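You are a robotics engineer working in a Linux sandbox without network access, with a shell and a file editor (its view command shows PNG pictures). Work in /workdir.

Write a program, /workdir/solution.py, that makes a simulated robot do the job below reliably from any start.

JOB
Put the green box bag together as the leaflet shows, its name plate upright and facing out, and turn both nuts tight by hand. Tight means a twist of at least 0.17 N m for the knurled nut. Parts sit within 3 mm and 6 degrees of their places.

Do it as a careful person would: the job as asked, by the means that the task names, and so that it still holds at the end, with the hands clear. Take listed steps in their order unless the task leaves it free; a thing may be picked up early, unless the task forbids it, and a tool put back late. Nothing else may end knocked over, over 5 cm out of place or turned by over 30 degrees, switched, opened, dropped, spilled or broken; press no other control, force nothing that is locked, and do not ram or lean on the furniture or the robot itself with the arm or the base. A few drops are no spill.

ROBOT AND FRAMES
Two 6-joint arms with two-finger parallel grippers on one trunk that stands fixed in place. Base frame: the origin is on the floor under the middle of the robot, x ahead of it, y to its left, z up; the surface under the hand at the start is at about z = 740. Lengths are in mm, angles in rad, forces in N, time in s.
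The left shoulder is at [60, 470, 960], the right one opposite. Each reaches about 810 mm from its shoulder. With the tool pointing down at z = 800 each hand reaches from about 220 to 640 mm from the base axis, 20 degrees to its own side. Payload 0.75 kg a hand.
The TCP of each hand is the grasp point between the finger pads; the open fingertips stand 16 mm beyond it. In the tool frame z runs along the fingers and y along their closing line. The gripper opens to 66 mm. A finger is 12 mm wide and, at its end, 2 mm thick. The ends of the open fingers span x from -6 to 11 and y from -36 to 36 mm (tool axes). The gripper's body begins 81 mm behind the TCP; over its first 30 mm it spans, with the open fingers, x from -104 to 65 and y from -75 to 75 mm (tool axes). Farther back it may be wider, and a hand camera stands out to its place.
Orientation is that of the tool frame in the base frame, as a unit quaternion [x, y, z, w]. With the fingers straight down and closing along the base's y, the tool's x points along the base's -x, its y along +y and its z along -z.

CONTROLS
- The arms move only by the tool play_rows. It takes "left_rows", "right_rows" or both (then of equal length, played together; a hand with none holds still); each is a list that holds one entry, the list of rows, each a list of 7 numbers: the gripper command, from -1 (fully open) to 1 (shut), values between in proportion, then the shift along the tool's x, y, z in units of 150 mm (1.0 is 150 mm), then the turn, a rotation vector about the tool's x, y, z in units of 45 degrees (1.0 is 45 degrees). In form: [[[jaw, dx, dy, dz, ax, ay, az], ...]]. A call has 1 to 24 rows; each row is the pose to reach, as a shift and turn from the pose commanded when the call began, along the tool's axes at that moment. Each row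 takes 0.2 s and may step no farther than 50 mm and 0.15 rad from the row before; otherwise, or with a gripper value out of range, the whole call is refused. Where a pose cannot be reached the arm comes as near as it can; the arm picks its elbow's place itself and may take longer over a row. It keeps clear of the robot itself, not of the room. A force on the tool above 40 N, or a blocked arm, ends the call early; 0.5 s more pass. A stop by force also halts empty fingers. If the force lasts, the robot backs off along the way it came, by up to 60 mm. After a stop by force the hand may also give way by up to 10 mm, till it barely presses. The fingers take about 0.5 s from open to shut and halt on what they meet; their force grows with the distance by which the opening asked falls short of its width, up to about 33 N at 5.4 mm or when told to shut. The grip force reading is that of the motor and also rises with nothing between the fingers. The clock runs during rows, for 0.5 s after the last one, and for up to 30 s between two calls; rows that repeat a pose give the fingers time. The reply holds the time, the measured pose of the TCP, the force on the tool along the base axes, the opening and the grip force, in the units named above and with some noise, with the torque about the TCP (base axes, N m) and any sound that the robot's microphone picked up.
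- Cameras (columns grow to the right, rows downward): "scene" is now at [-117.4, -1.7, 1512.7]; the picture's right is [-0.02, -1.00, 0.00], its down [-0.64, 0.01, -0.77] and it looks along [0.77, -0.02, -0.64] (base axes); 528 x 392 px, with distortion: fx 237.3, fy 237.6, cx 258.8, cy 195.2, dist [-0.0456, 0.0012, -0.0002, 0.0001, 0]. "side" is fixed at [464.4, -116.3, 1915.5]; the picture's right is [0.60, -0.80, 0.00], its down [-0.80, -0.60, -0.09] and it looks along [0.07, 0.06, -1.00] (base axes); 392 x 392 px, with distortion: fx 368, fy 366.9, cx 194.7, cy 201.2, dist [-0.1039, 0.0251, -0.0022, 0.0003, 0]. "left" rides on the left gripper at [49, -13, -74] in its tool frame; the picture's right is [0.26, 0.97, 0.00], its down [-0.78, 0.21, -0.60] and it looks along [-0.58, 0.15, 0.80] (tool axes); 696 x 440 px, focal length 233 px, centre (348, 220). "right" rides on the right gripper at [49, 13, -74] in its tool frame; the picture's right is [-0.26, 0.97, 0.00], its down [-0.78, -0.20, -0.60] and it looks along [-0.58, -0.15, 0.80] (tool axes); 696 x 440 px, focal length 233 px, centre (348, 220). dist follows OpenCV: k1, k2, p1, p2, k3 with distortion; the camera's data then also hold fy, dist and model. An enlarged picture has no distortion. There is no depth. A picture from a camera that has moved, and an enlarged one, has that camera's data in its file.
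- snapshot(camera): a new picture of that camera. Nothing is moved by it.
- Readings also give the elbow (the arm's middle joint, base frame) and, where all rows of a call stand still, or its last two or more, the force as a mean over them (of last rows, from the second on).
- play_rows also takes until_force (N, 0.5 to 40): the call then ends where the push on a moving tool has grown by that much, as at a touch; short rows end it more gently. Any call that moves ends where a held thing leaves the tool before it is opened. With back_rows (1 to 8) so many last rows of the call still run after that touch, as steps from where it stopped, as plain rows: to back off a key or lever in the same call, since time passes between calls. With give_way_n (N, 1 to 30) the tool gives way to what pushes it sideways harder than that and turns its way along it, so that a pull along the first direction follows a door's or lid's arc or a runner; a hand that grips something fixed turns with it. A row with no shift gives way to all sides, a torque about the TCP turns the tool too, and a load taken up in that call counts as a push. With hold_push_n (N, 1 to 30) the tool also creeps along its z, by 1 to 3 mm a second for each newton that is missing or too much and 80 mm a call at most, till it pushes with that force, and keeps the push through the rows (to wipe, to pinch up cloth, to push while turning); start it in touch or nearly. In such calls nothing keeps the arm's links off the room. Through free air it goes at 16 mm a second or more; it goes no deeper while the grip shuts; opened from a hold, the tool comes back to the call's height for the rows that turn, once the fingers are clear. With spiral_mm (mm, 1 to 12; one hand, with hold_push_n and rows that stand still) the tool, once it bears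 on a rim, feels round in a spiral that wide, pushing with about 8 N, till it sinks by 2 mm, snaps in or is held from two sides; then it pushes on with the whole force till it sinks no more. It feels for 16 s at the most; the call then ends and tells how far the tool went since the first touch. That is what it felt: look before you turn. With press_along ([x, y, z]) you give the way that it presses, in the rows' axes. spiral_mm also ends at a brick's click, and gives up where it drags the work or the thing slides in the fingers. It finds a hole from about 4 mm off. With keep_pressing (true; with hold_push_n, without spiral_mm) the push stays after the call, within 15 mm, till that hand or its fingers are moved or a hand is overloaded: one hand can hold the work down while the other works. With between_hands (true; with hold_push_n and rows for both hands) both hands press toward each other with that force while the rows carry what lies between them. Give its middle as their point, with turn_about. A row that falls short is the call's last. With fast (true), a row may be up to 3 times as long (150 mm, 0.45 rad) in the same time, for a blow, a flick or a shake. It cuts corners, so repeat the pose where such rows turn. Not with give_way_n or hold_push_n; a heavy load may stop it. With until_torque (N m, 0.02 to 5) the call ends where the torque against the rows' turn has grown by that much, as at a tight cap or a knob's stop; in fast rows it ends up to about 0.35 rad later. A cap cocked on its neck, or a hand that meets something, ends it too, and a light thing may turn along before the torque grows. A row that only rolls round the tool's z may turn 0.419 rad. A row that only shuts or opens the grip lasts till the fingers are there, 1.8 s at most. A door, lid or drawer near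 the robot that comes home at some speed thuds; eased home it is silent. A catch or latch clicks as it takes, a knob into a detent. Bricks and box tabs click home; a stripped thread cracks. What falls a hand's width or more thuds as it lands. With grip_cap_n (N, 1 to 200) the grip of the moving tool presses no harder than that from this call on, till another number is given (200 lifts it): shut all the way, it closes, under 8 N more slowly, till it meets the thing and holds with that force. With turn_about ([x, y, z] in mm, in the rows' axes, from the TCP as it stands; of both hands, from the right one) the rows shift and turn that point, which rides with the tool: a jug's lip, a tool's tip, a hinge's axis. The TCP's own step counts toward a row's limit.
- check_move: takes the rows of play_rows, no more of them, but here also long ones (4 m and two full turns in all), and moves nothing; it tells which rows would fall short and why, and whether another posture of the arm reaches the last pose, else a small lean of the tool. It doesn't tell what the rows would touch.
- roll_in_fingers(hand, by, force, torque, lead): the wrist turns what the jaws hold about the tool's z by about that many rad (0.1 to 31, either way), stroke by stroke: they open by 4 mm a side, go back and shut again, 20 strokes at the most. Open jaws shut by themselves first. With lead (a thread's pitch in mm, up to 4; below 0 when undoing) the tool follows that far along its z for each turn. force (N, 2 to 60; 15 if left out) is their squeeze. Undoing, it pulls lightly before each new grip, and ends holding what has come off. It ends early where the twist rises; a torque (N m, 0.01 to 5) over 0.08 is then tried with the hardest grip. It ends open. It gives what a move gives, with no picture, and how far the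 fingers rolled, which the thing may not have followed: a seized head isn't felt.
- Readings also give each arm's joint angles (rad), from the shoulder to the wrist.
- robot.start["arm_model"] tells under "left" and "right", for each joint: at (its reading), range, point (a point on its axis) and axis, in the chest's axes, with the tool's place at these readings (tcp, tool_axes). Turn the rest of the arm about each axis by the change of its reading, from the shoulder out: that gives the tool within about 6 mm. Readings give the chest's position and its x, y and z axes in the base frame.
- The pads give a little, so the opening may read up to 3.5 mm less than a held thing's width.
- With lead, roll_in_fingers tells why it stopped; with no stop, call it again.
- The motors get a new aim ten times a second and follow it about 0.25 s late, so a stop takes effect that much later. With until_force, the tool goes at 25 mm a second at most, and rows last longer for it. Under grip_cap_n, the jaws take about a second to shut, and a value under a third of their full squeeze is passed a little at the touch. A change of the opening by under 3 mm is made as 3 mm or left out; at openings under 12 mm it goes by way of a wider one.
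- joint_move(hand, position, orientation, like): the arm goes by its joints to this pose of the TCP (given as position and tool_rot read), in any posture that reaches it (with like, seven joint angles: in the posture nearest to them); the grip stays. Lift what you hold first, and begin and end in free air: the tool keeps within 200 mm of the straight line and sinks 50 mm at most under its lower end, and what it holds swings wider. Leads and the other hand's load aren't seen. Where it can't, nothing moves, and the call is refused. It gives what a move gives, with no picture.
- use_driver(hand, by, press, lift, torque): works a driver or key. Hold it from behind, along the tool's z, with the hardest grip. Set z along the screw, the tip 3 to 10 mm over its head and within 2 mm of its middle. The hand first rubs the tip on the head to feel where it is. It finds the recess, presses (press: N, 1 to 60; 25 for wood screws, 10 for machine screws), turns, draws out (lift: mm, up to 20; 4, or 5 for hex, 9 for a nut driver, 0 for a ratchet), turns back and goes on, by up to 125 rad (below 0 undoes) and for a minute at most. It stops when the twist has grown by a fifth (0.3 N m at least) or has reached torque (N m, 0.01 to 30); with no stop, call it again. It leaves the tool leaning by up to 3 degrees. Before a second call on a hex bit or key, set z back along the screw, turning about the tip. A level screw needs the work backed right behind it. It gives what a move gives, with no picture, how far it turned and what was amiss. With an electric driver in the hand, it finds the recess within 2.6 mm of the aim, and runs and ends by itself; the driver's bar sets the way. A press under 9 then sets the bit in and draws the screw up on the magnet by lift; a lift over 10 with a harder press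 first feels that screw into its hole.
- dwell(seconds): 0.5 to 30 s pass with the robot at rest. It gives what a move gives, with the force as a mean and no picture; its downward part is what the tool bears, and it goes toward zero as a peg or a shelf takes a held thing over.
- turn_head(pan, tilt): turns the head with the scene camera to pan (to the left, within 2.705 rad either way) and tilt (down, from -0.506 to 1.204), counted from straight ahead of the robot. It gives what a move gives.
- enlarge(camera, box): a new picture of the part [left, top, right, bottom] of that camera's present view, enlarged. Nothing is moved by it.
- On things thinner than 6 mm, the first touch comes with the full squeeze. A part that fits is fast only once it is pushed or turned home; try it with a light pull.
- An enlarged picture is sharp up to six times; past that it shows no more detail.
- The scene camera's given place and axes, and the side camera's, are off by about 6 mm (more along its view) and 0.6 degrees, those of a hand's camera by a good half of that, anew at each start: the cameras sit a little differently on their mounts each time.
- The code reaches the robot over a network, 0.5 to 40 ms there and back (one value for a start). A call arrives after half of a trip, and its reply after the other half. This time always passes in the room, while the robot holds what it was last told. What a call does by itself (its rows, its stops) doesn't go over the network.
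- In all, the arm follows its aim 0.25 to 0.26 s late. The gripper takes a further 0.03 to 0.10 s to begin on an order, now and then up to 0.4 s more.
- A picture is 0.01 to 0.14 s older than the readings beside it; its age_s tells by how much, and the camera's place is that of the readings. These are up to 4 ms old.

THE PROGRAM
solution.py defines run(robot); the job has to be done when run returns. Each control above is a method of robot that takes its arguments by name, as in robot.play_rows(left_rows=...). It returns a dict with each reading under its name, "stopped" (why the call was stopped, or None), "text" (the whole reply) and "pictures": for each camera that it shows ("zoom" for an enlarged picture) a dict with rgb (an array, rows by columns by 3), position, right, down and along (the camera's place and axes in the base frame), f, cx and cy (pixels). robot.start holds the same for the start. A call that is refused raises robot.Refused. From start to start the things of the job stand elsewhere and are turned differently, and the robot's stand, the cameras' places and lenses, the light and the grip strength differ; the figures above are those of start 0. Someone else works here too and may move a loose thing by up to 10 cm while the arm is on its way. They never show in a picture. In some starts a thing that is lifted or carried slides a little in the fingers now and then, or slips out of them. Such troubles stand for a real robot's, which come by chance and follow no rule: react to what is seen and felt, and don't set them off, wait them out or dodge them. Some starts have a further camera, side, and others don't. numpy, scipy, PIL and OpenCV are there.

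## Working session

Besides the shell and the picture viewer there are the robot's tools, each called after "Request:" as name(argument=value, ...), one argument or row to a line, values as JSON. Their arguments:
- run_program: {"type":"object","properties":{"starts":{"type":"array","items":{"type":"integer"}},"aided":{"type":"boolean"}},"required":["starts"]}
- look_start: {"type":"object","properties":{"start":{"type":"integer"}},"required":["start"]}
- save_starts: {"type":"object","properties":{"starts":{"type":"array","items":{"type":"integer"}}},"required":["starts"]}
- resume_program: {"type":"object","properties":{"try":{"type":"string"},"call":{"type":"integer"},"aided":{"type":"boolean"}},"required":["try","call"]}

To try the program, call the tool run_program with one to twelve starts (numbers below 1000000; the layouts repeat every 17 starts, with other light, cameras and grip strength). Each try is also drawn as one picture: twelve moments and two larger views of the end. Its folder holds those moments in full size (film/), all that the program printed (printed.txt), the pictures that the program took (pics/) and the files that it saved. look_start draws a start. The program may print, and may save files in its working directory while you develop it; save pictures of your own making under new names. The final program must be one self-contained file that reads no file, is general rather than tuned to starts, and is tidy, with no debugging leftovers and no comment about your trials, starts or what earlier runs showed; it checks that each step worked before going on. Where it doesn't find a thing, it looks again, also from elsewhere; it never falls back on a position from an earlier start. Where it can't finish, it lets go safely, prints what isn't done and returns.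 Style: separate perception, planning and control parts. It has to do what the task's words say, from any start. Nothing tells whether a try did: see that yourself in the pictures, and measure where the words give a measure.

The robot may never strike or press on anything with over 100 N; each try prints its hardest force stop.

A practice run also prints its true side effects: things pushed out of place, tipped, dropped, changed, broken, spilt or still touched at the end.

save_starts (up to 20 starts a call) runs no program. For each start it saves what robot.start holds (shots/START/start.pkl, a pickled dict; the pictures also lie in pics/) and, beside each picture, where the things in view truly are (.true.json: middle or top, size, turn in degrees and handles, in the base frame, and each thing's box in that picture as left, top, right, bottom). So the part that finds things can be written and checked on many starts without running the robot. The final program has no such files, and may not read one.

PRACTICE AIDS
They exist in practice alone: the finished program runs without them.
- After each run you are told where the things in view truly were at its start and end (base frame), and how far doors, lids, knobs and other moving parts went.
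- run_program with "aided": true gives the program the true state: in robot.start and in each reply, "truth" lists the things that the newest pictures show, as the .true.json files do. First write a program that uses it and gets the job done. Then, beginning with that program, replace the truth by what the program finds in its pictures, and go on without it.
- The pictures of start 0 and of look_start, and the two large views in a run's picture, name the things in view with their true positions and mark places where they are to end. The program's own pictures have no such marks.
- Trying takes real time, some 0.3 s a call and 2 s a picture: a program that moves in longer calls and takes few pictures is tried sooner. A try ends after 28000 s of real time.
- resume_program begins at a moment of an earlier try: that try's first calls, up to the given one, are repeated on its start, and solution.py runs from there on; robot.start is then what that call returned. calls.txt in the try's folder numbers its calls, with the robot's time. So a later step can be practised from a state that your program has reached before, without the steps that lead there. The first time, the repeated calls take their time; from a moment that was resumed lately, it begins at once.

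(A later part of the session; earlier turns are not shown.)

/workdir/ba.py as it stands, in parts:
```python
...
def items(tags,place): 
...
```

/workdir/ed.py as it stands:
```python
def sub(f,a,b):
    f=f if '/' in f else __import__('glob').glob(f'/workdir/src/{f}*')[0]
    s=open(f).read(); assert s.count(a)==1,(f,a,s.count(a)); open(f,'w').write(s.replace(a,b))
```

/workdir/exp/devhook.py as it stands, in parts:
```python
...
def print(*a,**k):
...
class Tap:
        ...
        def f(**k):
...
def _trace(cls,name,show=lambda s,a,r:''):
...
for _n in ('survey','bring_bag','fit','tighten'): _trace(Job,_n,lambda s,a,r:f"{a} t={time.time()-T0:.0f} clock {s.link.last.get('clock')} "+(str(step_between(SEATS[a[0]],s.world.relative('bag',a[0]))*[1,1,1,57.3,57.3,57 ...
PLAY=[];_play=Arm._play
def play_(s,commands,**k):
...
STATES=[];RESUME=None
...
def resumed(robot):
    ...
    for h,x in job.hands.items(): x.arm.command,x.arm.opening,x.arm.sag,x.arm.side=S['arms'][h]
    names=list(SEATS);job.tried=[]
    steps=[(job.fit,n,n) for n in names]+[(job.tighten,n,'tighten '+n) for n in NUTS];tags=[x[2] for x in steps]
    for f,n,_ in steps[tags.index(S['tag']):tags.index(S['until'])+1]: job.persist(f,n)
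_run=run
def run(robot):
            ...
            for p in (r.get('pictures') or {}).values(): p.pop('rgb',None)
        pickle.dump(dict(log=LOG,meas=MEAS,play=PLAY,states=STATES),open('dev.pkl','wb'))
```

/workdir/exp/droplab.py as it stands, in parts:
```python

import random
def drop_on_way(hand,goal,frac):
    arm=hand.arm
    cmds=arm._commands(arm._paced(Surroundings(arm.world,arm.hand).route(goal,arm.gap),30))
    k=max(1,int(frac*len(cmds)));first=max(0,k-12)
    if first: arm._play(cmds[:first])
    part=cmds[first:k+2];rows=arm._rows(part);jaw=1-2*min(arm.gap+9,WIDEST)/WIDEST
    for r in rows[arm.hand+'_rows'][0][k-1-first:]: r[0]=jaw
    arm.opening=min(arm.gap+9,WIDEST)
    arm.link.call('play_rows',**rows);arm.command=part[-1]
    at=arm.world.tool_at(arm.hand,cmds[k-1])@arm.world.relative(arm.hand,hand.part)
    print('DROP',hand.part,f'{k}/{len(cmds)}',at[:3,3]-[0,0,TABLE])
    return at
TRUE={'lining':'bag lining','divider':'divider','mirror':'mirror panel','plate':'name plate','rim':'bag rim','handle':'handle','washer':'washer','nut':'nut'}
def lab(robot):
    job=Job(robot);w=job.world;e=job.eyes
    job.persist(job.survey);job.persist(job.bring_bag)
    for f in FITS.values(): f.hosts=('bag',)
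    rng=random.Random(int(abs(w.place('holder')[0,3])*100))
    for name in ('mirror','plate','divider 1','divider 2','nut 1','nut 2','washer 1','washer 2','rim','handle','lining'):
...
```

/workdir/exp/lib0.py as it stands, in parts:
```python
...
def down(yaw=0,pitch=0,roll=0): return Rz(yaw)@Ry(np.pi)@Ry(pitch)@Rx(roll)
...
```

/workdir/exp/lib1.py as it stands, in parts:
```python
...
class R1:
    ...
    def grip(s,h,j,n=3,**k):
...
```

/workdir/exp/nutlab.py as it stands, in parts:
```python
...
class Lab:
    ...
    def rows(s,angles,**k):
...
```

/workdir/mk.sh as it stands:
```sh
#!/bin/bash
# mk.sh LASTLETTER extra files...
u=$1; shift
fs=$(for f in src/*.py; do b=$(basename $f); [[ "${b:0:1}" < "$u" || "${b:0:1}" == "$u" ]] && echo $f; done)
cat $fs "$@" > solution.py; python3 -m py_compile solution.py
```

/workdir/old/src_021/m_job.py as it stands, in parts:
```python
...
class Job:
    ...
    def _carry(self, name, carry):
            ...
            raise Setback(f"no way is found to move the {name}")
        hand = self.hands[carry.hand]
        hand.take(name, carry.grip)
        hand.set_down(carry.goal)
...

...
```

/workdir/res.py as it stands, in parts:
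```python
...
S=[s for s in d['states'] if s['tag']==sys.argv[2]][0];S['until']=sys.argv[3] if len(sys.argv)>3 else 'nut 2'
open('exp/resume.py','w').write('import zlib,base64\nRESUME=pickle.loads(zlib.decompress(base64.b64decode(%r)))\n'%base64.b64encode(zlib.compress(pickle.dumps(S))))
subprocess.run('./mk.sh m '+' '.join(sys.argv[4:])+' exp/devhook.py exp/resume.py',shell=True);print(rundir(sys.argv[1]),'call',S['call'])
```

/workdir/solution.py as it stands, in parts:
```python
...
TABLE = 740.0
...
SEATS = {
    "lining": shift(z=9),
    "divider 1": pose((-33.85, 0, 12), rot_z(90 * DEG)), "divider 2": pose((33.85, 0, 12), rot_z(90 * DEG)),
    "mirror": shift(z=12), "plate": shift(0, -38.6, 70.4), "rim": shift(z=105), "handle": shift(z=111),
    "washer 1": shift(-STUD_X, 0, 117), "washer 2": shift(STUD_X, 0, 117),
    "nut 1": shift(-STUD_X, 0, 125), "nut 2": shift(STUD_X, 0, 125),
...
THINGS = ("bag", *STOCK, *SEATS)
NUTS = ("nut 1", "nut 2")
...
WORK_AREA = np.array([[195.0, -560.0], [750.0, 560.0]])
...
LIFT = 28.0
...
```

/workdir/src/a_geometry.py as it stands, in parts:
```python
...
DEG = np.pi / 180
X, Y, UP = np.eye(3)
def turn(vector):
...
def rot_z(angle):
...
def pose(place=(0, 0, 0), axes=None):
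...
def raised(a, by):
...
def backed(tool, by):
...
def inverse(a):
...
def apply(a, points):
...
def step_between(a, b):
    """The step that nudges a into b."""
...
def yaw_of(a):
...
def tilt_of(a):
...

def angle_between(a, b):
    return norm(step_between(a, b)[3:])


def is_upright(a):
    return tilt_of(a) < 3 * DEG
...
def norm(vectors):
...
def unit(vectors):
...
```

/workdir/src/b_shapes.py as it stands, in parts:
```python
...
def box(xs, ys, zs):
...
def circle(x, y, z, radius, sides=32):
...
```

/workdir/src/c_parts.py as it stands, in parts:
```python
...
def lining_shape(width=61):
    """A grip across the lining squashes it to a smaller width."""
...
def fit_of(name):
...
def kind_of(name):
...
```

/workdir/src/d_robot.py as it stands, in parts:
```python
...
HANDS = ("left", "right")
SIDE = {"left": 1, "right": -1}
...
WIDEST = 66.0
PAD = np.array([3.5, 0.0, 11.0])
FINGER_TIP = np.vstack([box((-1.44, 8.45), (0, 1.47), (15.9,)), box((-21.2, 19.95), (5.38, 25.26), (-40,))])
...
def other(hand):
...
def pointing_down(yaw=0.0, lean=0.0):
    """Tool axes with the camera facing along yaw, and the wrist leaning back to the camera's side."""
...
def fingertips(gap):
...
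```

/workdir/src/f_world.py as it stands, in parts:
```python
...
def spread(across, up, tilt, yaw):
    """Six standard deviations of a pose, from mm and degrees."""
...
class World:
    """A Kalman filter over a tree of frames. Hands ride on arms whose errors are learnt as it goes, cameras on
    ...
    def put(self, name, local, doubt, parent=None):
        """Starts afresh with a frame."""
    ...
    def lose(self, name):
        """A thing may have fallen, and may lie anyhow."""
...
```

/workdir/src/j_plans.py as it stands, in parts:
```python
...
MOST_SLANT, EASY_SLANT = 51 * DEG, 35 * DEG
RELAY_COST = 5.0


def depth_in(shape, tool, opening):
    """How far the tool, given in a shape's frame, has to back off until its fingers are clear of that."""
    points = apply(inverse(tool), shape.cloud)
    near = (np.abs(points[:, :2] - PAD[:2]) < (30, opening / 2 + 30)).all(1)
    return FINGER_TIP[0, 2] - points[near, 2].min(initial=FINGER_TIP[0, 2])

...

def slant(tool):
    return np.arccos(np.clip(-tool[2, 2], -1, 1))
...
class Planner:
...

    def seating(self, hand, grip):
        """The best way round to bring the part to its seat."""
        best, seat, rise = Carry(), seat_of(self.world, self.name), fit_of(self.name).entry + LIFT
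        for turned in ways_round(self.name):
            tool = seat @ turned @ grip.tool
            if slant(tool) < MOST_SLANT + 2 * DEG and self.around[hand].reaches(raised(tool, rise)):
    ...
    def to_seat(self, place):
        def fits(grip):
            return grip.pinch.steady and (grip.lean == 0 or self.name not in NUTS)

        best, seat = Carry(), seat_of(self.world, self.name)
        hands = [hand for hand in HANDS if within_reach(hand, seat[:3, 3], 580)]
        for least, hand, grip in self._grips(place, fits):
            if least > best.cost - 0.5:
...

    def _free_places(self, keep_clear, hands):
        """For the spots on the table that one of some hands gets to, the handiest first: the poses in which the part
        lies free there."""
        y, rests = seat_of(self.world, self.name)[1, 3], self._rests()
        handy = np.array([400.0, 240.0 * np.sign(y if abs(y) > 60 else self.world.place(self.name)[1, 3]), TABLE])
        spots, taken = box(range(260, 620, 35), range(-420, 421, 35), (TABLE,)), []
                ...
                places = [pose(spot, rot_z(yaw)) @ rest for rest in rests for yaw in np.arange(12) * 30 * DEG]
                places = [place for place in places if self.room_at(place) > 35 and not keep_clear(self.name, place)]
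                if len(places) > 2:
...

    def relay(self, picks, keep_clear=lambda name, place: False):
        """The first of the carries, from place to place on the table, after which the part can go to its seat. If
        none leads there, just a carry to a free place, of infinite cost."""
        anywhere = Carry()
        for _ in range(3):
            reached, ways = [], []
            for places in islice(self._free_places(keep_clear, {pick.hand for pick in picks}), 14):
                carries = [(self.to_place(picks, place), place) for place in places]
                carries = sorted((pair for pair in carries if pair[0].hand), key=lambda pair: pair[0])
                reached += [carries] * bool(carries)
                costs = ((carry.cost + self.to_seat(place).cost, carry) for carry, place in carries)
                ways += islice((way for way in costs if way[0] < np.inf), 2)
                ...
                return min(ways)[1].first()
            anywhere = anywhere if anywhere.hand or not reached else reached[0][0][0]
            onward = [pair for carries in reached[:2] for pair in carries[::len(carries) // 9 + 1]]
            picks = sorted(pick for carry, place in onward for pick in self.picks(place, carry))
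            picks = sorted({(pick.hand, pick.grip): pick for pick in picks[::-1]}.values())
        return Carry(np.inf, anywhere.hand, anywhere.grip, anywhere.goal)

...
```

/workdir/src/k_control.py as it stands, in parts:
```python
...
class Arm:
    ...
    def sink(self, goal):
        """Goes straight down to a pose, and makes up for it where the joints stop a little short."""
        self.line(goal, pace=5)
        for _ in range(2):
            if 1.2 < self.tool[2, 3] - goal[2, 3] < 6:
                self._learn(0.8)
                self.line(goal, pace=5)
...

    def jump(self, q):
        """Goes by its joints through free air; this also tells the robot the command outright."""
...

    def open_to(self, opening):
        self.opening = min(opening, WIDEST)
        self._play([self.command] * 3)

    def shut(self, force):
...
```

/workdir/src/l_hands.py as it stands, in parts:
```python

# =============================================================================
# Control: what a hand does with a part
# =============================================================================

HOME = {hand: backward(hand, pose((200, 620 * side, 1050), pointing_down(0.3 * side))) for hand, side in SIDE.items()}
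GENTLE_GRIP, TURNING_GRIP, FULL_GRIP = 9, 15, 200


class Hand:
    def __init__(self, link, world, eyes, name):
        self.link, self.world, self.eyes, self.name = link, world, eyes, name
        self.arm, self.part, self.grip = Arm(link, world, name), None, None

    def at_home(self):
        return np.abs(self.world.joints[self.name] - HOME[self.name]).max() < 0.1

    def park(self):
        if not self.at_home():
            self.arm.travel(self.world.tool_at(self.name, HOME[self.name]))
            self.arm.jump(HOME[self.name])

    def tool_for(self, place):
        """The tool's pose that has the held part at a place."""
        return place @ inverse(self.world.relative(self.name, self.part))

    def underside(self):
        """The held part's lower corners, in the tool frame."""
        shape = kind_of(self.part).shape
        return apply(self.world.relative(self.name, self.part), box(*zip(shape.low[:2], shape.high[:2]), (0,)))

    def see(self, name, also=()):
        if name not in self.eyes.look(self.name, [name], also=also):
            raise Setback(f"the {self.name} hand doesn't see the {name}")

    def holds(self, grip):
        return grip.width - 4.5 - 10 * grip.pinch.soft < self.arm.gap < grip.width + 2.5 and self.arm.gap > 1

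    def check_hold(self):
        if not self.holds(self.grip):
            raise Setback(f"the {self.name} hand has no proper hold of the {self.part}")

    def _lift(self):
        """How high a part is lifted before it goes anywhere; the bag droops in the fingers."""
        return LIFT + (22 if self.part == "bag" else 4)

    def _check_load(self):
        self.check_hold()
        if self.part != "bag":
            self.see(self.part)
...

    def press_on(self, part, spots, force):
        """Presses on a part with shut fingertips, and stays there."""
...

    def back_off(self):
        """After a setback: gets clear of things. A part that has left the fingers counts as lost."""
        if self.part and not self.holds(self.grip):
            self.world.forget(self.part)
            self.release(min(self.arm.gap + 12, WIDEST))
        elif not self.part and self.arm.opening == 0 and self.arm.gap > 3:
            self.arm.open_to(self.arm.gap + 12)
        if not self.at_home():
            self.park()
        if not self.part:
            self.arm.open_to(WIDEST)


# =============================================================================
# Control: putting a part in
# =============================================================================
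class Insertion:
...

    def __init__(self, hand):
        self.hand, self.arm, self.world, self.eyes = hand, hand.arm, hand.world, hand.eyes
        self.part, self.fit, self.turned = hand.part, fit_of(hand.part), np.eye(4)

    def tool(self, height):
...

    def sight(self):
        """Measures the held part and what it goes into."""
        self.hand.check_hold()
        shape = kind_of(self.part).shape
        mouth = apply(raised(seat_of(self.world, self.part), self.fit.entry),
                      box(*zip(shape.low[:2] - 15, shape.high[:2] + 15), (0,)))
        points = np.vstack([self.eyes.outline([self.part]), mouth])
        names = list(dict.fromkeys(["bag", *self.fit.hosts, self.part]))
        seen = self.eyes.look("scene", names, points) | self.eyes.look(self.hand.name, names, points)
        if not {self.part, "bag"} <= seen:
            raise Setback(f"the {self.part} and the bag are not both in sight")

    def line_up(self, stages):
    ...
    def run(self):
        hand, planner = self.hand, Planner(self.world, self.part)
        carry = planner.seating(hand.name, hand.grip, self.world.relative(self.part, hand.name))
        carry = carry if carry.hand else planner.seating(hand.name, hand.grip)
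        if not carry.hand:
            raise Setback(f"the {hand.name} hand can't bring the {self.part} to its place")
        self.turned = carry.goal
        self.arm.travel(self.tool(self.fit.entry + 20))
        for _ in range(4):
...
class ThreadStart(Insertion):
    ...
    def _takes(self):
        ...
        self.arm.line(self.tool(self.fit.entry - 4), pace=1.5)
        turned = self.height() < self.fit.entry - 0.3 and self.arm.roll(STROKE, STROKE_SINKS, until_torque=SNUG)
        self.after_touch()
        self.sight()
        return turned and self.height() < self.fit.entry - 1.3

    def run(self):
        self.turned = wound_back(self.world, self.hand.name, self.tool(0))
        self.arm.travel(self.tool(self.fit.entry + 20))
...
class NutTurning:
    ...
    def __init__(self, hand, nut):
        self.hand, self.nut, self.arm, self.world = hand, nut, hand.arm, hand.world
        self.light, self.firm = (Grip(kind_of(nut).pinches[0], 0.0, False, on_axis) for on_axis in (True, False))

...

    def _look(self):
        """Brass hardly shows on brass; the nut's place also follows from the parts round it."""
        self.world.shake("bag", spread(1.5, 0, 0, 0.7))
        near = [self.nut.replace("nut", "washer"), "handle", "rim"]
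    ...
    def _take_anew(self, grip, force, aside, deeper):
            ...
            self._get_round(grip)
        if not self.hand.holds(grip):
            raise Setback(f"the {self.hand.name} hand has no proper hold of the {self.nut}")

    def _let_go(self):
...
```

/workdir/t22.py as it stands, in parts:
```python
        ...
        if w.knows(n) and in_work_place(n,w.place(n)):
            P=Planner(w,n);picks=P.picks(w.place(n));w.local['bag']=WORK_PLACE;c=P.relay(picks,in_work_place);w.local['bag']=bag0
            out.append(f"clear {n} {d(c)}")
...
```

```bash
cd /workdir && cat > /tmp/p.py <<'EOF'
from ed import sub
sub('k','''        """Goes straight down to a pose, and makes up for it where the joints stop a little short."""
        self.line(goal, pace=5)
        for _ in range(2):
            if 1.2 < self.tool[2, 3] - goal[2, 3] < 6:
''','''        """Goes straight to a pose, and makes up for it where the joints stop a little short."""
        along = unit(step_between(self.tool, goal)[:3])
        self.line(goal, pace=5)
        for _ in range(2):
            if 1.2 < step_between(self.tool, goal)[:3] @ along < 6:
''')
sub('k','''    def jump(self, q):''','''    def get_clear(self):
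        path = Surroundings(self.world, self.hand).way_out(self.gap)
        if len(path) > 1:
            self.follow(path, 10.0)

    def jump(self, q):''')
sub('k','''    def open_to(self, opening):
        self.opening = min(opening, WIDEST)
        self._play([self.command] * 3)
''','''    def pause(self):
        self._play([self.command] * 3)

    def open_to(self, opening):
        self.opening = min(opening, WIDEST)
        self.pause()
''')
s=open('/workdir/src/l_hands.py').read()
a=s.index("class Hand:");b=s.index("    def press_on(")
s=s[:a]+'''class Hand:
    def __init__(self, link, world, eyes, name):
        self.link, self.world, self.eyes, self.name = link, world, eyes, name
        self.arm, self.part, self.grip = Arm(link, world, name), None, None

    def at_home(self):
        return np.abs(self.world.joints[self.name] - HOME[self.name]).max() < 0.1

    def park(self):
        if not self.at_home():
            self.arm.travel(self.world.tool_at(self.name, HOME[self.name]))
            self.arm.jump(HOME[self.name])

    def tool_for(self, place):
        """The tool's pose that has the held part at a place."""
        return place @ self.world.relative(self.part, self.name)

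    def underside(self):
        """The held part's lower corners, in the tool frame."""
        shape = kind_of(self.part).shape
        return apply(self.world.relative(self.name, self.part), box(*zip(shape.low[:2], shape.high[:2]), (0,)))

    def slip(self):
        """How far (mm, rad) the held part is from where the grip has it."""
        step = step_between(self.grip.tool @ pose(PAD), self.world.relative(self.part, self.name) @ pose(PAD))
        return norm(step[:3]), norm(step[3:])

    def present_grip(self):
        return self.grip.slid_to(self.world.relative(self.part, self.name))

    def see(self, name, also=()):
        if name not in self.eyes.look(self.name, [name], also=also):
            raise Setback(f"the {self.name} hand doesn't see the {name}")

    def holds(self, grip):
        return max(grip.width - 4.5 - 10 * grip.pinch.soft, 1) < self.arm.gap < grip.width + 2.5

    def is_empty(self):
        return self.arm.gap <= 1

    def check_hold(self):
        if self.is_empty():
            raise Setback(f"the {self.part} has slipped out of the {self.name} hand")
        if self.slip()[1] > 20 * DEG:
            raise Setback(f"the {self.part} isn't held the way that was planned")

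    def _check_load(self):
        if not self.is_empty() and self.part != "bag":
            self.eyes.look(self.name, [self.part])
        self.check_hold()

    def _lift(self):
        """How high a part is lifted before it goes anywhere; the bag droops in the fingers."""
        return LIFT + (22 if self.part == "bag" else 4)

    def _note_hold(self, part, grip):
        """The pads have centred the part and squared it up."""
        frame = self.world.relative(self.name, part) @ grip.pinch.frame
        across = frame[:3, 1] * np.sign(frame[1, 1])
        squared = pose(frame[:3, 3] * [1, 0, 1], turn(np.cross(across, Y)) @ frame[:3, :3])
        self.part, self.grip = part, grip
        self.world.put(part, squared @ inverse(grip.pinch.frame), np.full(6, 1e-3), self.name)
        self.world.shake(part, np.array([1.2, 0.4, 1.0, 0.015, 0.025, 0.015]), self.arm.tool @ pose(PAD))
        if grip.pinch.soft:
            self.world.shapes[part] = lining_shape(round(2 * self.arm.gap + 2) / 2)

    def _watch(self, part, planned):
        """Makes sure that a part is still about where it was planned for."""
        if not self.eyes.look(self.name, [part]):
            self.world.miss(part)
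            raise Setback(f"the {self.name} hand doesn't see the {part}")
        step = step_between(planned, self.world.place(part))
        if norm(step[:3]) > 12 or norm(step[3:]) > 20 * DEG:
            raise Setback(f"the {part} isn't where it was")

    def _reach_round(self, part, grip):
        """Brings the open fingers round a part by sight; returns the tool's pose there."""
        world, arm, planned = self.world, self.arm, self.world.place(part)

        def tool(back=0.0):
            return backed(gripping_pose(kind_of(part).shape, world.place(part), grip), back)

        stand_off, along = tool(grip.depth + STAND_OFF), tool()[:3, 2]
        arm.open_to(WIDEST if Surroundings(world, self.name).finger_room(stand_off, WIDEST) > 6 else grip.opening)
        arm.travel(stand_off)
        self._watch(part, planned)
        arm.open_to(grip.opening)
        for _ in range(3):
            arm.settle(tool(grip.depth + 4), FINGER_TIP[:4], along, 0.8)
            self._watch(part, planned)
            miss = arm.miss(tool(grip.depth + 4), FINGER_TIP[:4], along)[0]
            if miss < 1.2:
                break
        if miss > 3:
            raise Setback(f"the {self.name} hand doesn't get to the {part}")
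        arm.sink(tool())
        return tool()

    def take(self, part, grip):
        tool = self._reach_round(part, grip)
        self.arm.shut(GENTLE_GRIP if grip.pinch.soft else FULL_GRIP)
        if not self.holds(grip):
            self.arm.open_to(grip.opening)
            self.withdraw(part)
            self.world.lose(part)
            raise Setback(f"the {self.name} hand gets no proper hold of the {part}")
        self._note_hold(part, grip)
        self.arm.line(raised(tool, self._lift()), pace=6)
        self._check_load()

    def release(self, opening):
        self.arm.open_to(opening)
        self.world.shapes[self.part], self.part = kind_of(self.part).shape, None

    def withdraw(self, part):
        """Rises until the fingers are clear of a part; a finger that is under it is drawn out first."""
        shape = kind_of(part).shape
        if abs(self.arm.tool[2, 1]) > 0.25:
            self.arm.line(backed(self.arm.tool, depth_in(shape, self.world.relative(part, self.name), self.arm.gap) + 15))
        top = apply(self.world.place(part), shape.hull)[:, 2].max()
        tips = apply(self.arm.tool, fingertips(self.arm.gap))[:, 2].min()
        self.arm.line(raised(self.arm.tool, max(top - tips, 0) + 20))
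        self.arm.open_to(WIDEST)

    def set_down(self, goal):
        """Lowers the held part onto the table. Unless it stands upright there, it has to be looked for anew."""
        world, part = self.world, self.part
        self.arm.travel(self.tool_for(raised(goal, self._lift())))
        self._check_load()
        self.arm.settle(self.tool_for(raised(goal, self._lift() - 25)), self.underside(), -UP, 2.0, tries=4)
        self.arm.line(self.tool_for(raised(goal, -1.5)), pace=3)
        place = world.place(part)
        self.release(self.grip.parting)
        if is_upright(goal):
            place = pose((*place[:2, 3], TABLE), rot_z(yaw_of(place)))
        world.put(part, place, spread(2.5, 0.1, 0.1, 1.5))
        self.withdraw(part)
        if not is_upright(goal) or not self.eyes.look(self.name, [part]):
            world.lose(part)

'''+s[b:]
a=s.index("    def back_off(");b=s.index("# ====",a)
s=s[:a]+'''    def back_off(self):
        """After a setback: gets clear of things. A part that has left the fingers counts as lost."""
        if self.part:
            self.arm.pause()
            if not self.is_empty():
                return self.arm.get_clear()
            self.world.lose(self.part)
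            self.release(8.0)
        elif self.arm.opening == 0 and not self.is_empty():
            self.arm.open_to(self.arm.gap + 12)
        self.park()
        self.arm.open_to(WIDEST)


'''+s[b:]
open('/workdir/src/l_hands.py','w').write(s)
sub('l','''    def __init__(self, hand):
        self.hand, self.arm, self.world, self.eyes = hand, hand.arm, hand.world, hand.eyes
        self.part, self.fit, self.turned = hand.part, fit_of(hand.part), np.eye(4)
''','''    def __init__(self, hand, turned):
        self.hand, self.arm, self.world, self.eyes = hand, hand.arm, hand.world, hand.eyes
        self.part, self.fit, self.turned = hand.part, fit_of(hand.part), turned
''')
sub('l','''        if not {self.part, "bag"} <= seen:
            raise Setback(f"the {self.part} and the bag are not both in sight")
''','''        self.hand.check_hold()
        if "bag" not in seen:
            self.world.miss("bag")
        if not {self.part, "bag"} <= seen:
            raise Setback(f"the {self.part} and the bag are not both in sight")
''')
sub('l','''        hand, planner = self.hand, Planner(self.world, self.part)
        carry = planner.seating(hand.name, hand.grip, self.world.relative(self.part, hand.name))
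        carry = carry if carry.hand else planner.seating(hand.name, hand.grip)
        if not carry.hand:
            raise Setback(f"the {hand.name} hand can't bring the {self.part} to its place")
        self.turned = carry.goal
        self.arm.travel''','''        hand = self.hand
        self.arm.travel''')
sub('l','''        turned = self.height() < self.fit.entry - 0.3 and self.arm.roll(STROKE, STROKE_SINKS, until_torque=SNUG)
        self.after_touch()
        self.sight()
        return turned and self.height() < self.fit.entry - 1.3
''','''        turned = self.height() < self.fit.entry - 0.3 and self.arm.roll(STROKE, STROKE_SINKS, until_torque=SNUG)
        self.after_touch()
        self.hand.check_hold()
        return turned and {self.part, "bag"} <= self._look() and self.height() < self.fit.entry - 1.3
''')
sub('l','''    def sight(self):
        """Measures the held part and what it goes into."""
        self.hand.check_hold()
        shape''','''    def _look(self):
        """Measures the held part and what it goes into; returns what was seen."""
        shape''')
sub('l','''        seen = self.eyes.look("scene", names, points) | self.eyes.look(self.hand.name, names, points)
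        self.hand.check_hold()
''','''        return self.eyes.look("scene", names, points) | self.eyes.look(self.hand.name, names, points)

    def sight(self):
        self.hand.check_hold()
        seen = self._look()
        self.hand.check_hold()
''')
sub('l','''(Grip(kind_of(nut).pinches[0], 0.0, False, on_axis) for on_axis in (True, False))''','''(Grip(kind_of(nut).shape, kind_of(nut).pinches[0], 0.0, False, on_axis)
                                 for on_axis in (True, False))''')
sub('l','''        if not self.hand.holds(grip):
            raise Setback(f"the {self.hand.name} hand has no proper hold of the {self.nut}")''','''        if not self.hand.holds(grip):
            self.world.miss(self.nut)
            raise Setback(f"the {self.hand.name} hand gets no proper hold of the {self.nut}")''')
# ---- planning
sub('j','''def slant(tool):''','''def gripping_pose(shape, place, grip):
    """The tool's pose for a grip. Beside a thin part that lies on the table, the fingertips touch down."""
    tool = place @ grip.tool
    if apply(place, shape.hull)[:, 2].max() < TABLE + 8.5 and np.ptp(shape.hull @ place[2, :3]) < 7:
        tool = raised(tool, TABLE - 1 - apply(tool, fingertips(grip.opening))[:, 2].min())
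    return tool


def slant(tool):''')
sub('j','''    def seating(self, hand, grip):
        """The best way round to bring the part to its seat."""
        best, seat, rise = Carry(), seat_of(self.world, self.name), fit_of(self.name).entry + LIFT
        for turned in ways_round(self.name):
''','''    def _fit_to_seat(self, grip):
        """A nut has to be held on the wrist's axis."""
        nut = inverse(grip.tool) @ pose(grip.pinch.frame[:3, 3])
        return grip.pinch.steady and (self.name not in NUTS or (slant(nut) < 4.5 * DEG and norm(nut[:2, 3]) < 3.5))

    def seating(self, hand, grip):
        """The best way round to bring the part to its seat."""
        best, seat, rise = Carry(), seat_of(self.world, self.name), fit_of(self.name).entry + LIFT
        for turned in ways_round(self.name) if self._fit_to_seat(grip) else ():
''')
sub('j','''        def fits(grip):
            return grip.pinch.steady and (grip.lean == 0 or self.name not in NUTS)

''','')
sub('j','''self._grips(place, fits)''','''self._grips(place, self._fit_to_seat)''')
sub('a','''def angle_between(a, b):
    return norm(step_between(a, b)[3:])


''','')

s=open('/workdir/src/m_job.py').read()
a=s.index("# ====")
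s=s[:a]+'''# =============================================================================
# The job: finding things
# =============================================================================

VIEWS = (((300, 230, 1040), -35), ((420, 300, 1020), -85), ((330, 90, 1020), 10))


class Finder:
    """Looks for things with all the cameras."""

    def __init__(self, world, eyes, hands):
        self.world, self.eyes, self.hands = world, eyes, hands

    def look_round(self, wanted=None):
        """Looks at the table from above with each free hand, until a wanted thing is found; returns the pictures."""
        pictures = []
        for hand in (hand for hand in self.hands.values() if not hand.part):
            side = SIDE[hand.name]
            for place, yaw in VIEWS:
                if not (wanted and self.world.knows(wanted)):
                    hand.arm.travel(pose(np.multiply(place, (1, side, 1)), pointing_down(side * yaw * DEG, 10 * DEG)))
                    pictures.append(self.eyes.look_about(hand.name))
            hand.park()
        return pictures

    def _add_view(self, pictures, point, radius, height):
        """Adds a hand camera's picture of what lies round a point, from a side that the pictures don't have yet."""
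        sights = []
        for picture in pictures:
            with self.world.as_in(picture):
                sights.append(unit(self.world.place(picture.camera)[:3, 3] - point))
        hand, tool = viewing_pose(self.world, point, radius, height, sights)
        if hand:
            self.hands[hand].arm.travel(tool)
            self.world.measure(self.eyes.picture(hand), "bag") if self.world.knows("bag") else None
            pictures.append(self.eyes.picture(hand, np.vstack([circle(*point[:2], z, radius) for z in (TABLE, point[2] + 20)])))
            self.hands[hand].park()

    def _overviews(self, name):
        """Pictures of where a part may have fallen, and then of the whole table."""
        near = np.r_[np.clip(apply(self.world.last_place[name], kind_of(name).shape.middle)[:2], *WORK_AREA), TABLE]
        pictures = [self.eyes.picture("scene", circle(*near, 170), 0)]
        for _ in range(2):
            self._add_view(pictures, near, 140, 210)
        yield pictures
        yield self.eyes.table_pictures() + self.look_round()

    def _search(self, name):
        """Takes close looks at the spots where a part seems to be, until it is made out."""
        shape = kind_of(name).shape
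        radius = norm(shape.high - shape.low) / 2
        for overview in self._overviews(name):
            spots = self.eyes.likely_spots(name, overview)
            close = [[] for _ in spots]
            for count, least in ((3, 0.78), (4, 0.7)):
                for spot, pictures in zip(spots, close):
                    pictures += [] if pictures else [self.eyes.picture("scene", circle(*spot, radius), 15)]
                    for _ in range(count - len(pictures)):
                        self._add_view(pictures, spot, radius + 12, 55 + 1.3 * radius)
                    if self.eyes.identify(name, pictures, least):
                        return

    def _note_if_seated(self, name):
        """A part that was let go over its seat may have dropped into it."""
        world = self.world
        offs = [inverse(seat_of(world, name) @ turned) @ world.place(name) for turned in ways_round(name)]
        off = min(offs, key=lambda one: abs(yaw_of(one)))
        depth = fit_of(name).entry - off[2, 3]
        if norm(off[:2, 3]) < 3 and max(tilt_of(off), abs(yaw_of(off)) / 3) < 6 * DEG and depth > (1 if name in NUTS else 5):
            world.put(name, raised(SEATS[name], max(off[2, 3], 0)), spread(0.7, 1.5, 0.7, 0.5), "bag")

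    def find(self, name):
        """Makes sure that a thing's place is known."""
        world = self.world
        if not world.knows(name) and name not in world.upset:
            self.look_round(name)
        if not world.knows(name):
            self._search(name)
            if not world.knows(name):
                raise Setback(f"the {name} isn't found")
            if name in SEATS and all(world.knows(host) for host in fit_of(name).hosts):
                self._note_if_seated(name)


# =============================================================================
# The job: its steps
# =============================================================================

WORK_PLACE = pose((264, 12, TABLE), rot_z(-90 * DEG))
ATTEMPTS = 10


def in_work_place(name, place):
    points = apply(inverse(WORK_PLACE) @ place, kind_of(name).shape.cloud)
    return (np.abs(points[:, :2]) < (165, 95)).all(1).any()


class Job:
    def __init__(self, robot):
        self.world = World(np.eye(4))
        self.link = Link(robot, self.world)
        self.link.call("turn_head", pan=0.0, tilt=0.8)
        scene = self.link.call("snapshot", camera="scene")["pictures"]["scene"]
        self.eyes = Eyes(self.link, self.world, dict(robot.start["pictures"], scene=scene))
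        self.world.put("scene camera", self.eyes.whole["scene"].given, spread(6, 6, 0.6, 0.6))
        self.hands = {name: Hand(self.link, self.world, self.eyes, name) for name in HANDS}
        self.finder = Finder(self.world, self.eyes, self.hands)
        self.failed_grips, self.insertions = [], 0

    def survey(self):
        for hand in self.hands.values():
            hand.arm.jump(HOME[hand.name])
        self.eyes.review_table()
        self.finder.look_round()

    def locate(self, name):
        """Brings the table up to date, and makes sure of the bag and of one part. Of two loose twins, the one on the
        left is the first."""
        world, twin = self.world, name.replace("1", "2")
        if not (self._holder_of(name) and world.knows("bag")):
            self.eyes.review_table()
        self.finder.find("bag")
        self.finder.find(name)
        if name != twin and all(world.knows(one) and world.parent[one] is None for one in (name, twin)):
            if world.place(name)[1, 3] < world.place(twin)[1, 3]:
                world.swap(name, twin)

    # --- moving things --------------------------------------------------------------------------------------

    def _holder_of(self, name):
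        return next((hand for hand in self.hands.values() if hand.part == name), None)

    def _planner(self, name):
        """A grip that has failed twice isn't tried again."""
        return Planner(self.world, name, [one for one in self.failed_grips if self.failed_grips.count(one) > 1])

    def _picks(self, planner):
        """The ways to have a part in hand: as it is held, or as it can be taken."""
        hand = self._holder_of(planner.name)
        if not hand:
            return planner.picks(self.world.place(planner.name))
        hand.grip = hand.present_grip()
        return [Carry(0.0, hand.name, hand.grip)]

    def _take(self, name, carry):
        if not carry.hand:
            raise Setback(f"no way is found to move the {name}")
        hand = self.hands[carry.hand]
        if not hand.part:
            self.failed_grips.append((carry.hand, carry.grip))
            hand.take(name, carry.grip)
            self.failed_grips, self.insertions = [], 0
        return hand

    def _move(self, name, carry):
        hand = self._take(name, carry)
        hand.set_down(carry.goal)
        hand.park()

    def _put_aside(self, name):
        """Moves a part to a free place from which it can get to its seat, with the bag in the work place."""
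        planner, saved = self._planner(name), self.world.snapshot()
        picks = self._picks(planner)
        if not self.world.load_of("bag"):
            self.world.put("bag", WORK_PLACE, np.zeros(6))
        carry = planner.relay(picks, in_work_place)
        self.world.restore(saved)
        self._move(name, carry)

    def bring_bag(self):
        """Clears the place where both arms reach well, and sets the bag there."""
        world = self.world
        for _ in range(len(THINGS)):
            held = next((hand.part for hand in self.hands.values() if hand.part), None)
            for name in {held or "bag", *world.upset}:
                self.locate(name)
            off = step_between(world.place("bag"), WORK_PLACE)
            if not held and norm(off[:3]) < 30 and norm(off[3:]) < 10 * DEG:
                return
            in_the_way = [name for name in world.things()
                          if name in SEATS and not world.in_bag(name) and in_work_place(name, world.place(name))]
            name = held or (*in_the_way, "bag")[0]
            if name == "bag":
                planner = self._planner(name)
                self._move(name, planner.to_place(self._picks(planner), WORK_PLACE))
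            else:
                self._put_aside(name)
        raise Setback("the bag doesn't get to the work place")

    def _seating(self, hand):
        """How the part that a hand holds can go to its seat, as it lies in the fingers now."""
        planner, (slid, swung), planned = self._planner(hand.part), hand.slip(), hand.grip
        carry = planner.seating(hand.name, hand.present_grip())
        if not carry.hand and slid < 3 and swung < 4 * DEG:
            carry = planner.seating(hand.name, planned)
        return carry if hand.holds(planned) and self.insertions < 3 else Carry()

    def bring_in(self, name):
        """Takes a part and puts it in, if need be by way of other places on the table."""
        for _ in range(6):
            hand = self._holder_of(name)
            if not hand:
                carry = self._planner(name).to_seat(self.world.place(name))
                hand = self._take(name, carry) if carry.hand else None
            carry = self._seating(hand) if hand else Carry()
            if carry.hand:
                hand.grip, self.insertions = carry.grip, self.insertions + 1
                (ThreadStart if name in NUTS else Insertion)(hand, carry.goal).run()
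                return hand
            self._put_aside(name)
            self.locate(name)
        raise Setback(f"the {name} can't be taken in a way that gets it to its place")

    def clear_hands(self):
        for hand in self.hands.values():
            hand.back_off()

    # --- the steps ------------------------------------------------------------------------------------------

    def _height_in_bag(self, name, camera):
        """How far above its seat a camera shows a part, or None if it doesn't show it there."""
        seen = self.eyes.look(camera, ["bag", name], None if camera == "scene" else self.eyes.outline([name]))
        return self.world.local[name][2, 3] - SEATS[name][2, 3] if name in seen else None

    def check_seated(self, name, hand):
        """Makes sure that a part is down in its seat, and presses it there if it sticks."""
        world = self.world
        for presses in range(3):
            if presses:
                hand.press_on(name, [fit_of(name).top], 12.0)
                world.put(name, SEATS[name], spread(0.7, 1.5, 0.7, 0.5), "bag")
                hand.withdraw(name)
            near = None if hand.at_home() else self._height_in_bag(name, hand.name)
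            hand.park()
            height = self._height_in_bag(name, "scene")
            if height is None and near is None:
                world.shake(name, spread(0.5, 9, 2, 0))
                height = self._height_in_bag(name, "scene")
            height = near if height is None else height
            if height is None:
                world.miss(name)
                raise Setback(f"the {name} isn't seen in its place")
            if height < 2.8:
                return
        world.attach(name, None)
        raise Setback(f"the {name} sticks above its place")

    def _nearer_hand(self, name):
        return self.hands["left" if seat_of(self.world, name)[1, 3] > 0 else "right"]

    def fit(self, name):
        self.locate(name)
        hand = self._nearer_hand(name) if self.world.in_bag(name) else self.bring_in(name)
        if name in NUTS:
            NutTurning(hand, name).run_down()
            hand.park()
        else:
            self.check_seated(name, hand)

    def tighten(self, nut):
        """One hand turns the nut, while the other keeps the bag from turning along."""
        self.locate(nut)
        if not self.world.in_bag(nut):
            self.fit(nut)
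        hand = self._nearer_hand(nut)
        helper, turning = self.hands[other(hand.name)], NutTurning(hand, nut)
        turning.come()
        helper.steady_bag(nut)
        turning.tighten()
        helper.arm.open_to(WIDEST)
        helper.withdraw("handle")
        self.clear_hands()

    def let_go(self):
        """Leaves nothing in the hands."""
        for hand in self.hands.values():
            if hand.part:
                planner = self._planner(hand.part)
                self._move(hand.part, planner.relay(self._picks(planner)))

    def persist(self, step, *arguments):
        """Tries a step until it works; tells whether it did."""
        for attempt in range(ATTEMPTS):
            try:
                if attempt:
                    self.clear_hands()
                step(*arguments)
                return True
            except Setback as setback:
                print(f"Setback: {setback}")
        return False

    def run(self):
        steps = [("look over the table", self.survey), ("bring the bag within reach", self.bring_bag),
                 *((f"fit the {name}", self.fit, name) for name in SEATS),
                 *((f"tighten the {nut}", self.tighten, nut) for nut in NUTS)]
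        while steps and self.persist(*steps[0][1:]):
            del steps[0]
        if steps:
            self.persist(self.let_go)
            self.persist(self.clear_hands)
            print("Not done: " + ", ".join(step[0] for step in steps))
        else:
            print("Done: the bag is put together, and both nuts are tight")


def run(robot):
    Job(robot).run()
'''
open('/workdir/src/m_job.py','w').write(s)
EOF
PYTHONPATH=. python3 /tmp/p.py && ./mk.sh m && echo ok
```

```text
ok
```

```bash
cd /workdir && cat > /tmp/p.py <<'EOF'
from ed import sub
sub('l','''        self.turned = wound_back(self.world, self.hand.name, self.tool(0))''','''        self.turned = self.turned @ wound_back(self.world, self.hand.name, self.tool(0))''')
sub('j','''        y, rests = seat_of(self.world, self.name)[1, 3], self._rests()
''','''        y, rests = -SEATS.get(self.name, np.eye(4))[0, 3], self._rests()
''')
sub('j','''    def relay(self, picks, keep_clear=lambda name, place: False):
        """The first of the carries, from place to place on the table, after which the part can go to its seat. If
        none leads there, just a carry to a free place, of infinite cost."""
        anywhere = Carry()
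        for _ in range(3):
            reached, ways = [], []
            for places in islice(self._free_places(keep_clear, {pick.hand for pick in picks}), 14):
                carries = [(self.to_place(picks, place), place) for place in places]
                carries = sorted((pair for pair in carries if pair[0].hand), key=lambda pair: pair[0])
                reached += [carries] * bool(carries)
''','''    def _to_free_places(self, picks):
        """For each of some handy spots that the picks lead to: (carry, place) pairs, the best first."""
        for places in islice(self._free_places({pick.hand for pick in picks}), 14):
            carries = [(self.to_place(picks, place), place) for place in places]
            if any(carry.hand for carry, _ in carries):
                yield sorted((pair for pair in carries if pair[0].hand), key=lambda pair: pair[0])

    def anywhere(self, picks):
        return next((carries[0][0] for carries in self._to_free_places(picks)), Carry())

    def relay(self, picks):
        """The first of the carries, from place to place on the table, after which the part can go to its seat."""
        for _ in range(3):
            reached, ways = [], []
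            for carries in self._to_free_places(picks):
                reached.append(carries)
''')
sub('j','''            anywhere = anywhere if anywhere.hand or not reached else reached[0][0][0]
''','')
sub('j','''        return Carry(np.inf, anywhere.hand, anywhere.grip, anywhere.goal)''','''        return Carry()''')
sub('j','''    def _free_places(self, keep_clear, hands):''','''    def _free_places(self, hands):''')
sub('j','''not keep_clear(self.name, place)]''','''not in_work_place(self.name, place)]''')
sub('j','''RELAY_COST = 5.0
''','''RELAY_COST = 5.0
WORK_PLACE = pose((264, 12, TABLE), rot_z(-90 * DEG))  # where both arms reach the bag well


def in_work_place(name, place):
    points = apply(inverse(WORK_PLACE) @ place, kind_of(name).shape.cloud)
    return (np.abs(points[:, :2]) < (165, 95)).all(1).any()
''')
sub('m','''WORK_PLACE = pose((264, 12, TABLE), rot_z(-90 * DEG))
ATTEMPTS = 10


def in_work_place(name, place):
    points = apply(inverse(WORK_PLACE) @ place, kind_of(name).shape.cloud)
    return (np.abs(points[:, :2]) < (165, 95)).all(1).any()
''','''ATTEMPTS = 10
''')
sub('m','''        """Moves a part to a free place from which it can get to its seat, with the bag in the work place."""
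        planner, saved = self._planner(name), self.world.snapshot()
        picks = self._picks(planner)
        if not self.world.load_of("bag"):
            self.world.put("bag", WORK_PLACE, np.zeros(6))
        carry = planner.relay(picks, in_work_place)
        self.world.restore(saved)
        self._move(name, carry)

    def bring_bag(self):
        """Clears the place where both arms reach well, and sets the bag there."""
''','''        """Moves a part to a free place; if it can be, to one from which it gets to its seat."""
        planner, saved = self._planner(name), self.world.snapshot()
        picks = self._picks(planner)
        if self._bag_is_to_move():
            self.world.put("bag", WORK_PLACE, np.zeros(6))
        carry = planner.relay(picks)
        self.world.restore(saved)
        self._move(name, carry if carry.hand else planner.anywhere(picks))

    def _bag_is_to_move(self):
        """Once the rim is on, the bag has no wall left to take it by."""
        off = step_between(self.world.place("bag"), WORK_PLACE)
        return (norm(off[:3]) > 35 or norm(off[3:]) > 12 * DEG) and not self.world.in_bag("rim")

    def bring_bag(self):
        """Clears the work place, and sets the bag there."""
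''')
sub('m','''            off = step_between(world.place("bag"), WORK_PLACE)
            if not held and norm(off[:3]) < 30 and norm(off[3:]) < 10 * DEG:
                return
''','''            if not held and not self._bag_is_to_move():
                return
''')
sub('m','''        self.locate(name)
        hand = self._nearer_hand(name) if''','''        self.locate(name)
        if self._bag_is_to_move():
            self.bring_bag()
        hand = self._nearer_hand(name) if''')
sub('m','''                self._move(hand.part, planner.relay(self._picks(planner)))''','''                self._move(hand.part, planner.anywhere(self._picks(planner)))''')
sub('m','''            self.world.measure(self.eyes.picture(hand), "bag") if self.world.knows("bag") else None
''','')
sub('m','''            close = [[] for _ in spots]
''','''            close = [[self.eyes.picture("scene", circle(*spot, radius), 15)] for spot in spots]
''')
sub('m','''                    pictures += [] if pictures else [self.eyes.picture("scene", circle(*spot, radius), 15)]
''','')
sub('m','''            if height < 2.8:
                return
        world.attach(name, None)
        raise Setback(f"the {name} sticks above its place")''','''            if min(norm(step_between(SEATS[name] @ way, world.local[name])[3:]) for way in ways_round(name)) > 45 * DEG:
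                break
            if height < 2.8:
                return
        world.attach(name, None)
        raise Setback(f"the {name} doesn't sit as it should")''')

# ---- dev hook
sub('exp/devhook.py','''        arms={h''','''        sets=(set(w.missed),set(w.upset),set(job.eyes.unread),dict(w.last_place)),arms={h''')
sub('exp/devhook.py','''    names=list(SEATS);job.tried=[]
''','''    names=list(SEATS);job.failed_grips=[];job.insertions=0;job.finder=Finder(w,e,job.hands)
    w.missed,w.upset,e.unread,w.last_place=S.get('sets',(set(),set(),{'plate'},w.last_place))
''')
sub('exp/devhook.py','''tags.index(S['until'])+1]: job.persist(f,n)''','''tags.index(S['until'])+1]:
        if not job.persist(f,n): print('Not done:',n);break''')
sub('exp/devhook.py','''PLAY=[];''','''def _pl(T): return f"{T[:3,3].round()} tilt {tilt_of(T)/DEG:.0f} yaw {yaw_of(T)/DEG:.0f}"
def _cy(c): return f"{c.hand} lean {c.grip.lean/DEG:.0f} pinch {c.grip.pinch.frame[:3,3]} w{c.grip.width} cost {c.cost:.1f} goal {_pl(c.goal)}" if c.hand else 'NONE'
_trace(Eyes,'likely_spots',lambda s,a,r:f"{a[0]} near {s.world.last_place[a[0]][:3,3].round()} {r.round().tolist()}")
FG=[];_fg=Eyes._fit_guess
def fg_(s,n,p):
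    global print
    pr=print;print=lambda *a,**k:None;k=len(MEAS);r=_fg(s,n,p);print=pr;del MEAS[k:];FG.append((sum(r),r[0],s.world.place(n)));return r
Eyes._fit_guess=fg_
def _id(s,a,r):
    t=' | '.join(f"m{m:.2f} e{e:.2f} t{tilt_of(T)/DEG:.0f}" for m,e,T in sorted(FG,key=lambda o:-o[0])[:3]);FG.clear()
    w=s.world;IDS.append(dict(call=Tap.N,name=a[0],ok=r,snap=w.snapshot(),last=w.last_place[a[0]],pics=[(p.call,p.readings) for p in a[1]]))
    return f"{a[0]} {r} {_pl(w.place(a[0])) if r else ''} unread {s.unread} {t}"
IDS=[];_trace(Eyes,'identify',_id)
_picture=Eyes.picture
def picture_(s,*a,**k): p=_picture(s,*a,**k);p.call=Tap.N;return p
Eyes.picture=picture_
_trace(Planner,'relay',lambda s,a,r:f"{s.name} picks {len(a[0])} {_cy(r)}")
_trace(Planner,'anywhere',lambda s,a,r:f"{s.name} {_cy(r)}")
_trace(Job,'_seating',lambda s,a,r:f"{_cy(r)[:60]} slip {a[0].slip()[0]:.1f} {a[0].slip()[1]/DEG:.1f}")
for _n,_f in list(READERS.items()):
    def _w(p,w,n,f=_f):
        r=f(p,w,n)
        if r[0] is not None: print('  READ',n,p.camera,'c',getattr(p,'call',0),[k for k,F in enumerate(kind_of(n).flips) if np.allclose(F,r[0])],r[1])
        return r
    READERS[_n]=_w
PLAY=[];''')
sub('exp/devhook.py','''play=PLAY,states=STATES''','''play=PLAY,states=STATES,ids=IDS''')
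open('/workdir/exp/drops.py','w').write('''
import random
DROPS=dict.fromkeys(SEATS,1)
_travel=Arm.travel
def travel_(arm,goal):
    held=[n for n in arm.world.riding_on(arm.hand) if DROPS.get(n) and arm.world.parent[n]==arm.hand]
    if not held or sys._getframe(1).f_code.co_name!='run': return _travel(arm,goal)
    n=held[0];DROPS[n]-=1;rng=random.Random(int(abs(arm.link.robot.start['right_position'][0])*1000)+len(n)*7+ord(n[-1])+DROPS[n])
    cmds=arm._commands(arm._paced(Surroundings(arm.world,arm.hand).route(goal,arm.gap),30))
    k=max(1,int(rng.uniform(0,0.85)*len(cmds)));first=max(0,k-12)
    if first: arm._play(cmds[:first])
    part=cmds[first:k+1];rows=arm._rows(part);jaw=1-2*min(arm.gap+9,WIDEST)/WIDEST
    for r in rows[arm.hand+'_rows'][0][k-1-first:]: r[0]=jaw
    rows[arm.hand+'_rows'][0]+=[list(rows[arm.hand+'_rows'][0][-1]) for _ in range(3)]
    arm.link.call('play_rows',**rows);arm.command=part[-1]
    print('DROP',n,f'{k}/{len(cmds)}',_pl(raised(arm.world.place(n),-TABLE)))
    raise Setback('dropped on purpose: '+n)
Arm.travel=travel_
''')
sub('t22.py' if 0 else './t22.py','''c=P.relay(picks,in_work_place)''','''c=P.relay(picks)''')
EOF
PYTHONPATH=. python3 /tmp/p.py && ./mk.sh m exp/devhook.py && timeout 300 python3 t22.py 3 6 && cat log.sh res.py
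```

```text
{'bag': 68, 'lining': 336, 'divider': 504, 'mirror': 504, 'plate': 504, 'rim': 320, 'handle': 1049, 'washer': 504, 'nut': 2016, 'holder': 0, 'rest': 0}
3 9s clear nut 2 r5:0.3 | bag r0:0.1 | lin l15:2.8 h19 | div l0:0.1 h0 | div l0:0.1 h0 | mir l0:0.1 h0 | pla l0:2.0 h15 | rim r0:0.1 h0 | han r0:0.1 h0 | was R(r0:0.5 [400 -35] 4s) l15:3.0 h0 | was r10:1.6 h0 | nut l0:1.5 h0 | nut r0:0.3 h0
6 10s clear handle r0:0.0 | bag r0:0.1 | lin R(l20:4.0 [330 280] 2s) l0:2.2 h19 | div l0:0.1 h0 | div l0:0.1 h0 | mir l0:0.1 h0 | pla l0:2.0 h15 | rim ? | han r0:0.0 h0 | was R(r25:4.1 [400  35] 2s) l0:0.9 h0 | was r0:0.3 h0 | nut l0:0.1 h0 | nut R(r10:0.5 [ 470 -245] 2s) r0:0.0 h0
#!/bin/bash
# log.sh RUN [from-pattern] : compact log without measurements
f=$(ls -d runs/$1*|head -1)/log.txt
grep -v "^   m" $f | grep -v "^ *[~^]*$" | cut -c1-${2:-170} | sed -E 's/ +/ /g'
# res.py RUN tag [until]: builds a solution that resumes there
import sys,pickle,base64,zlib,subprocess
from dev import rundir
d=pickle.load(open(rundir(sys.argv[1])+'/dev.pkl','rb'))
S=[s for s in d['states'] if s['tag']==sys.argv[2]][0];S['until']=sys.argv[3] if len(sys.argv)>3 else 'nut 2'
open('exp/resume.py','w').write('import zlib,base64\nRESUME=pickle.loads(zlib.decompress(base64.b64decode(%r)))\n'%base64.b64encode(zlib.compress(pickle.dumps(S))))
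subprocess.run('./mk.sh m '+' '.join(sys.argv[4:])+' exp/devhook.py exp/resume.py',shell=True);print(rundir(sys.argv[1]),'call',S['call'])
```

```bash
cd /workdir && ./mk.sh m exp/devhook.py exp/drops.py && rm -rf old/src_031 && cp -r src old/src_031
```

```text
(no output)
```

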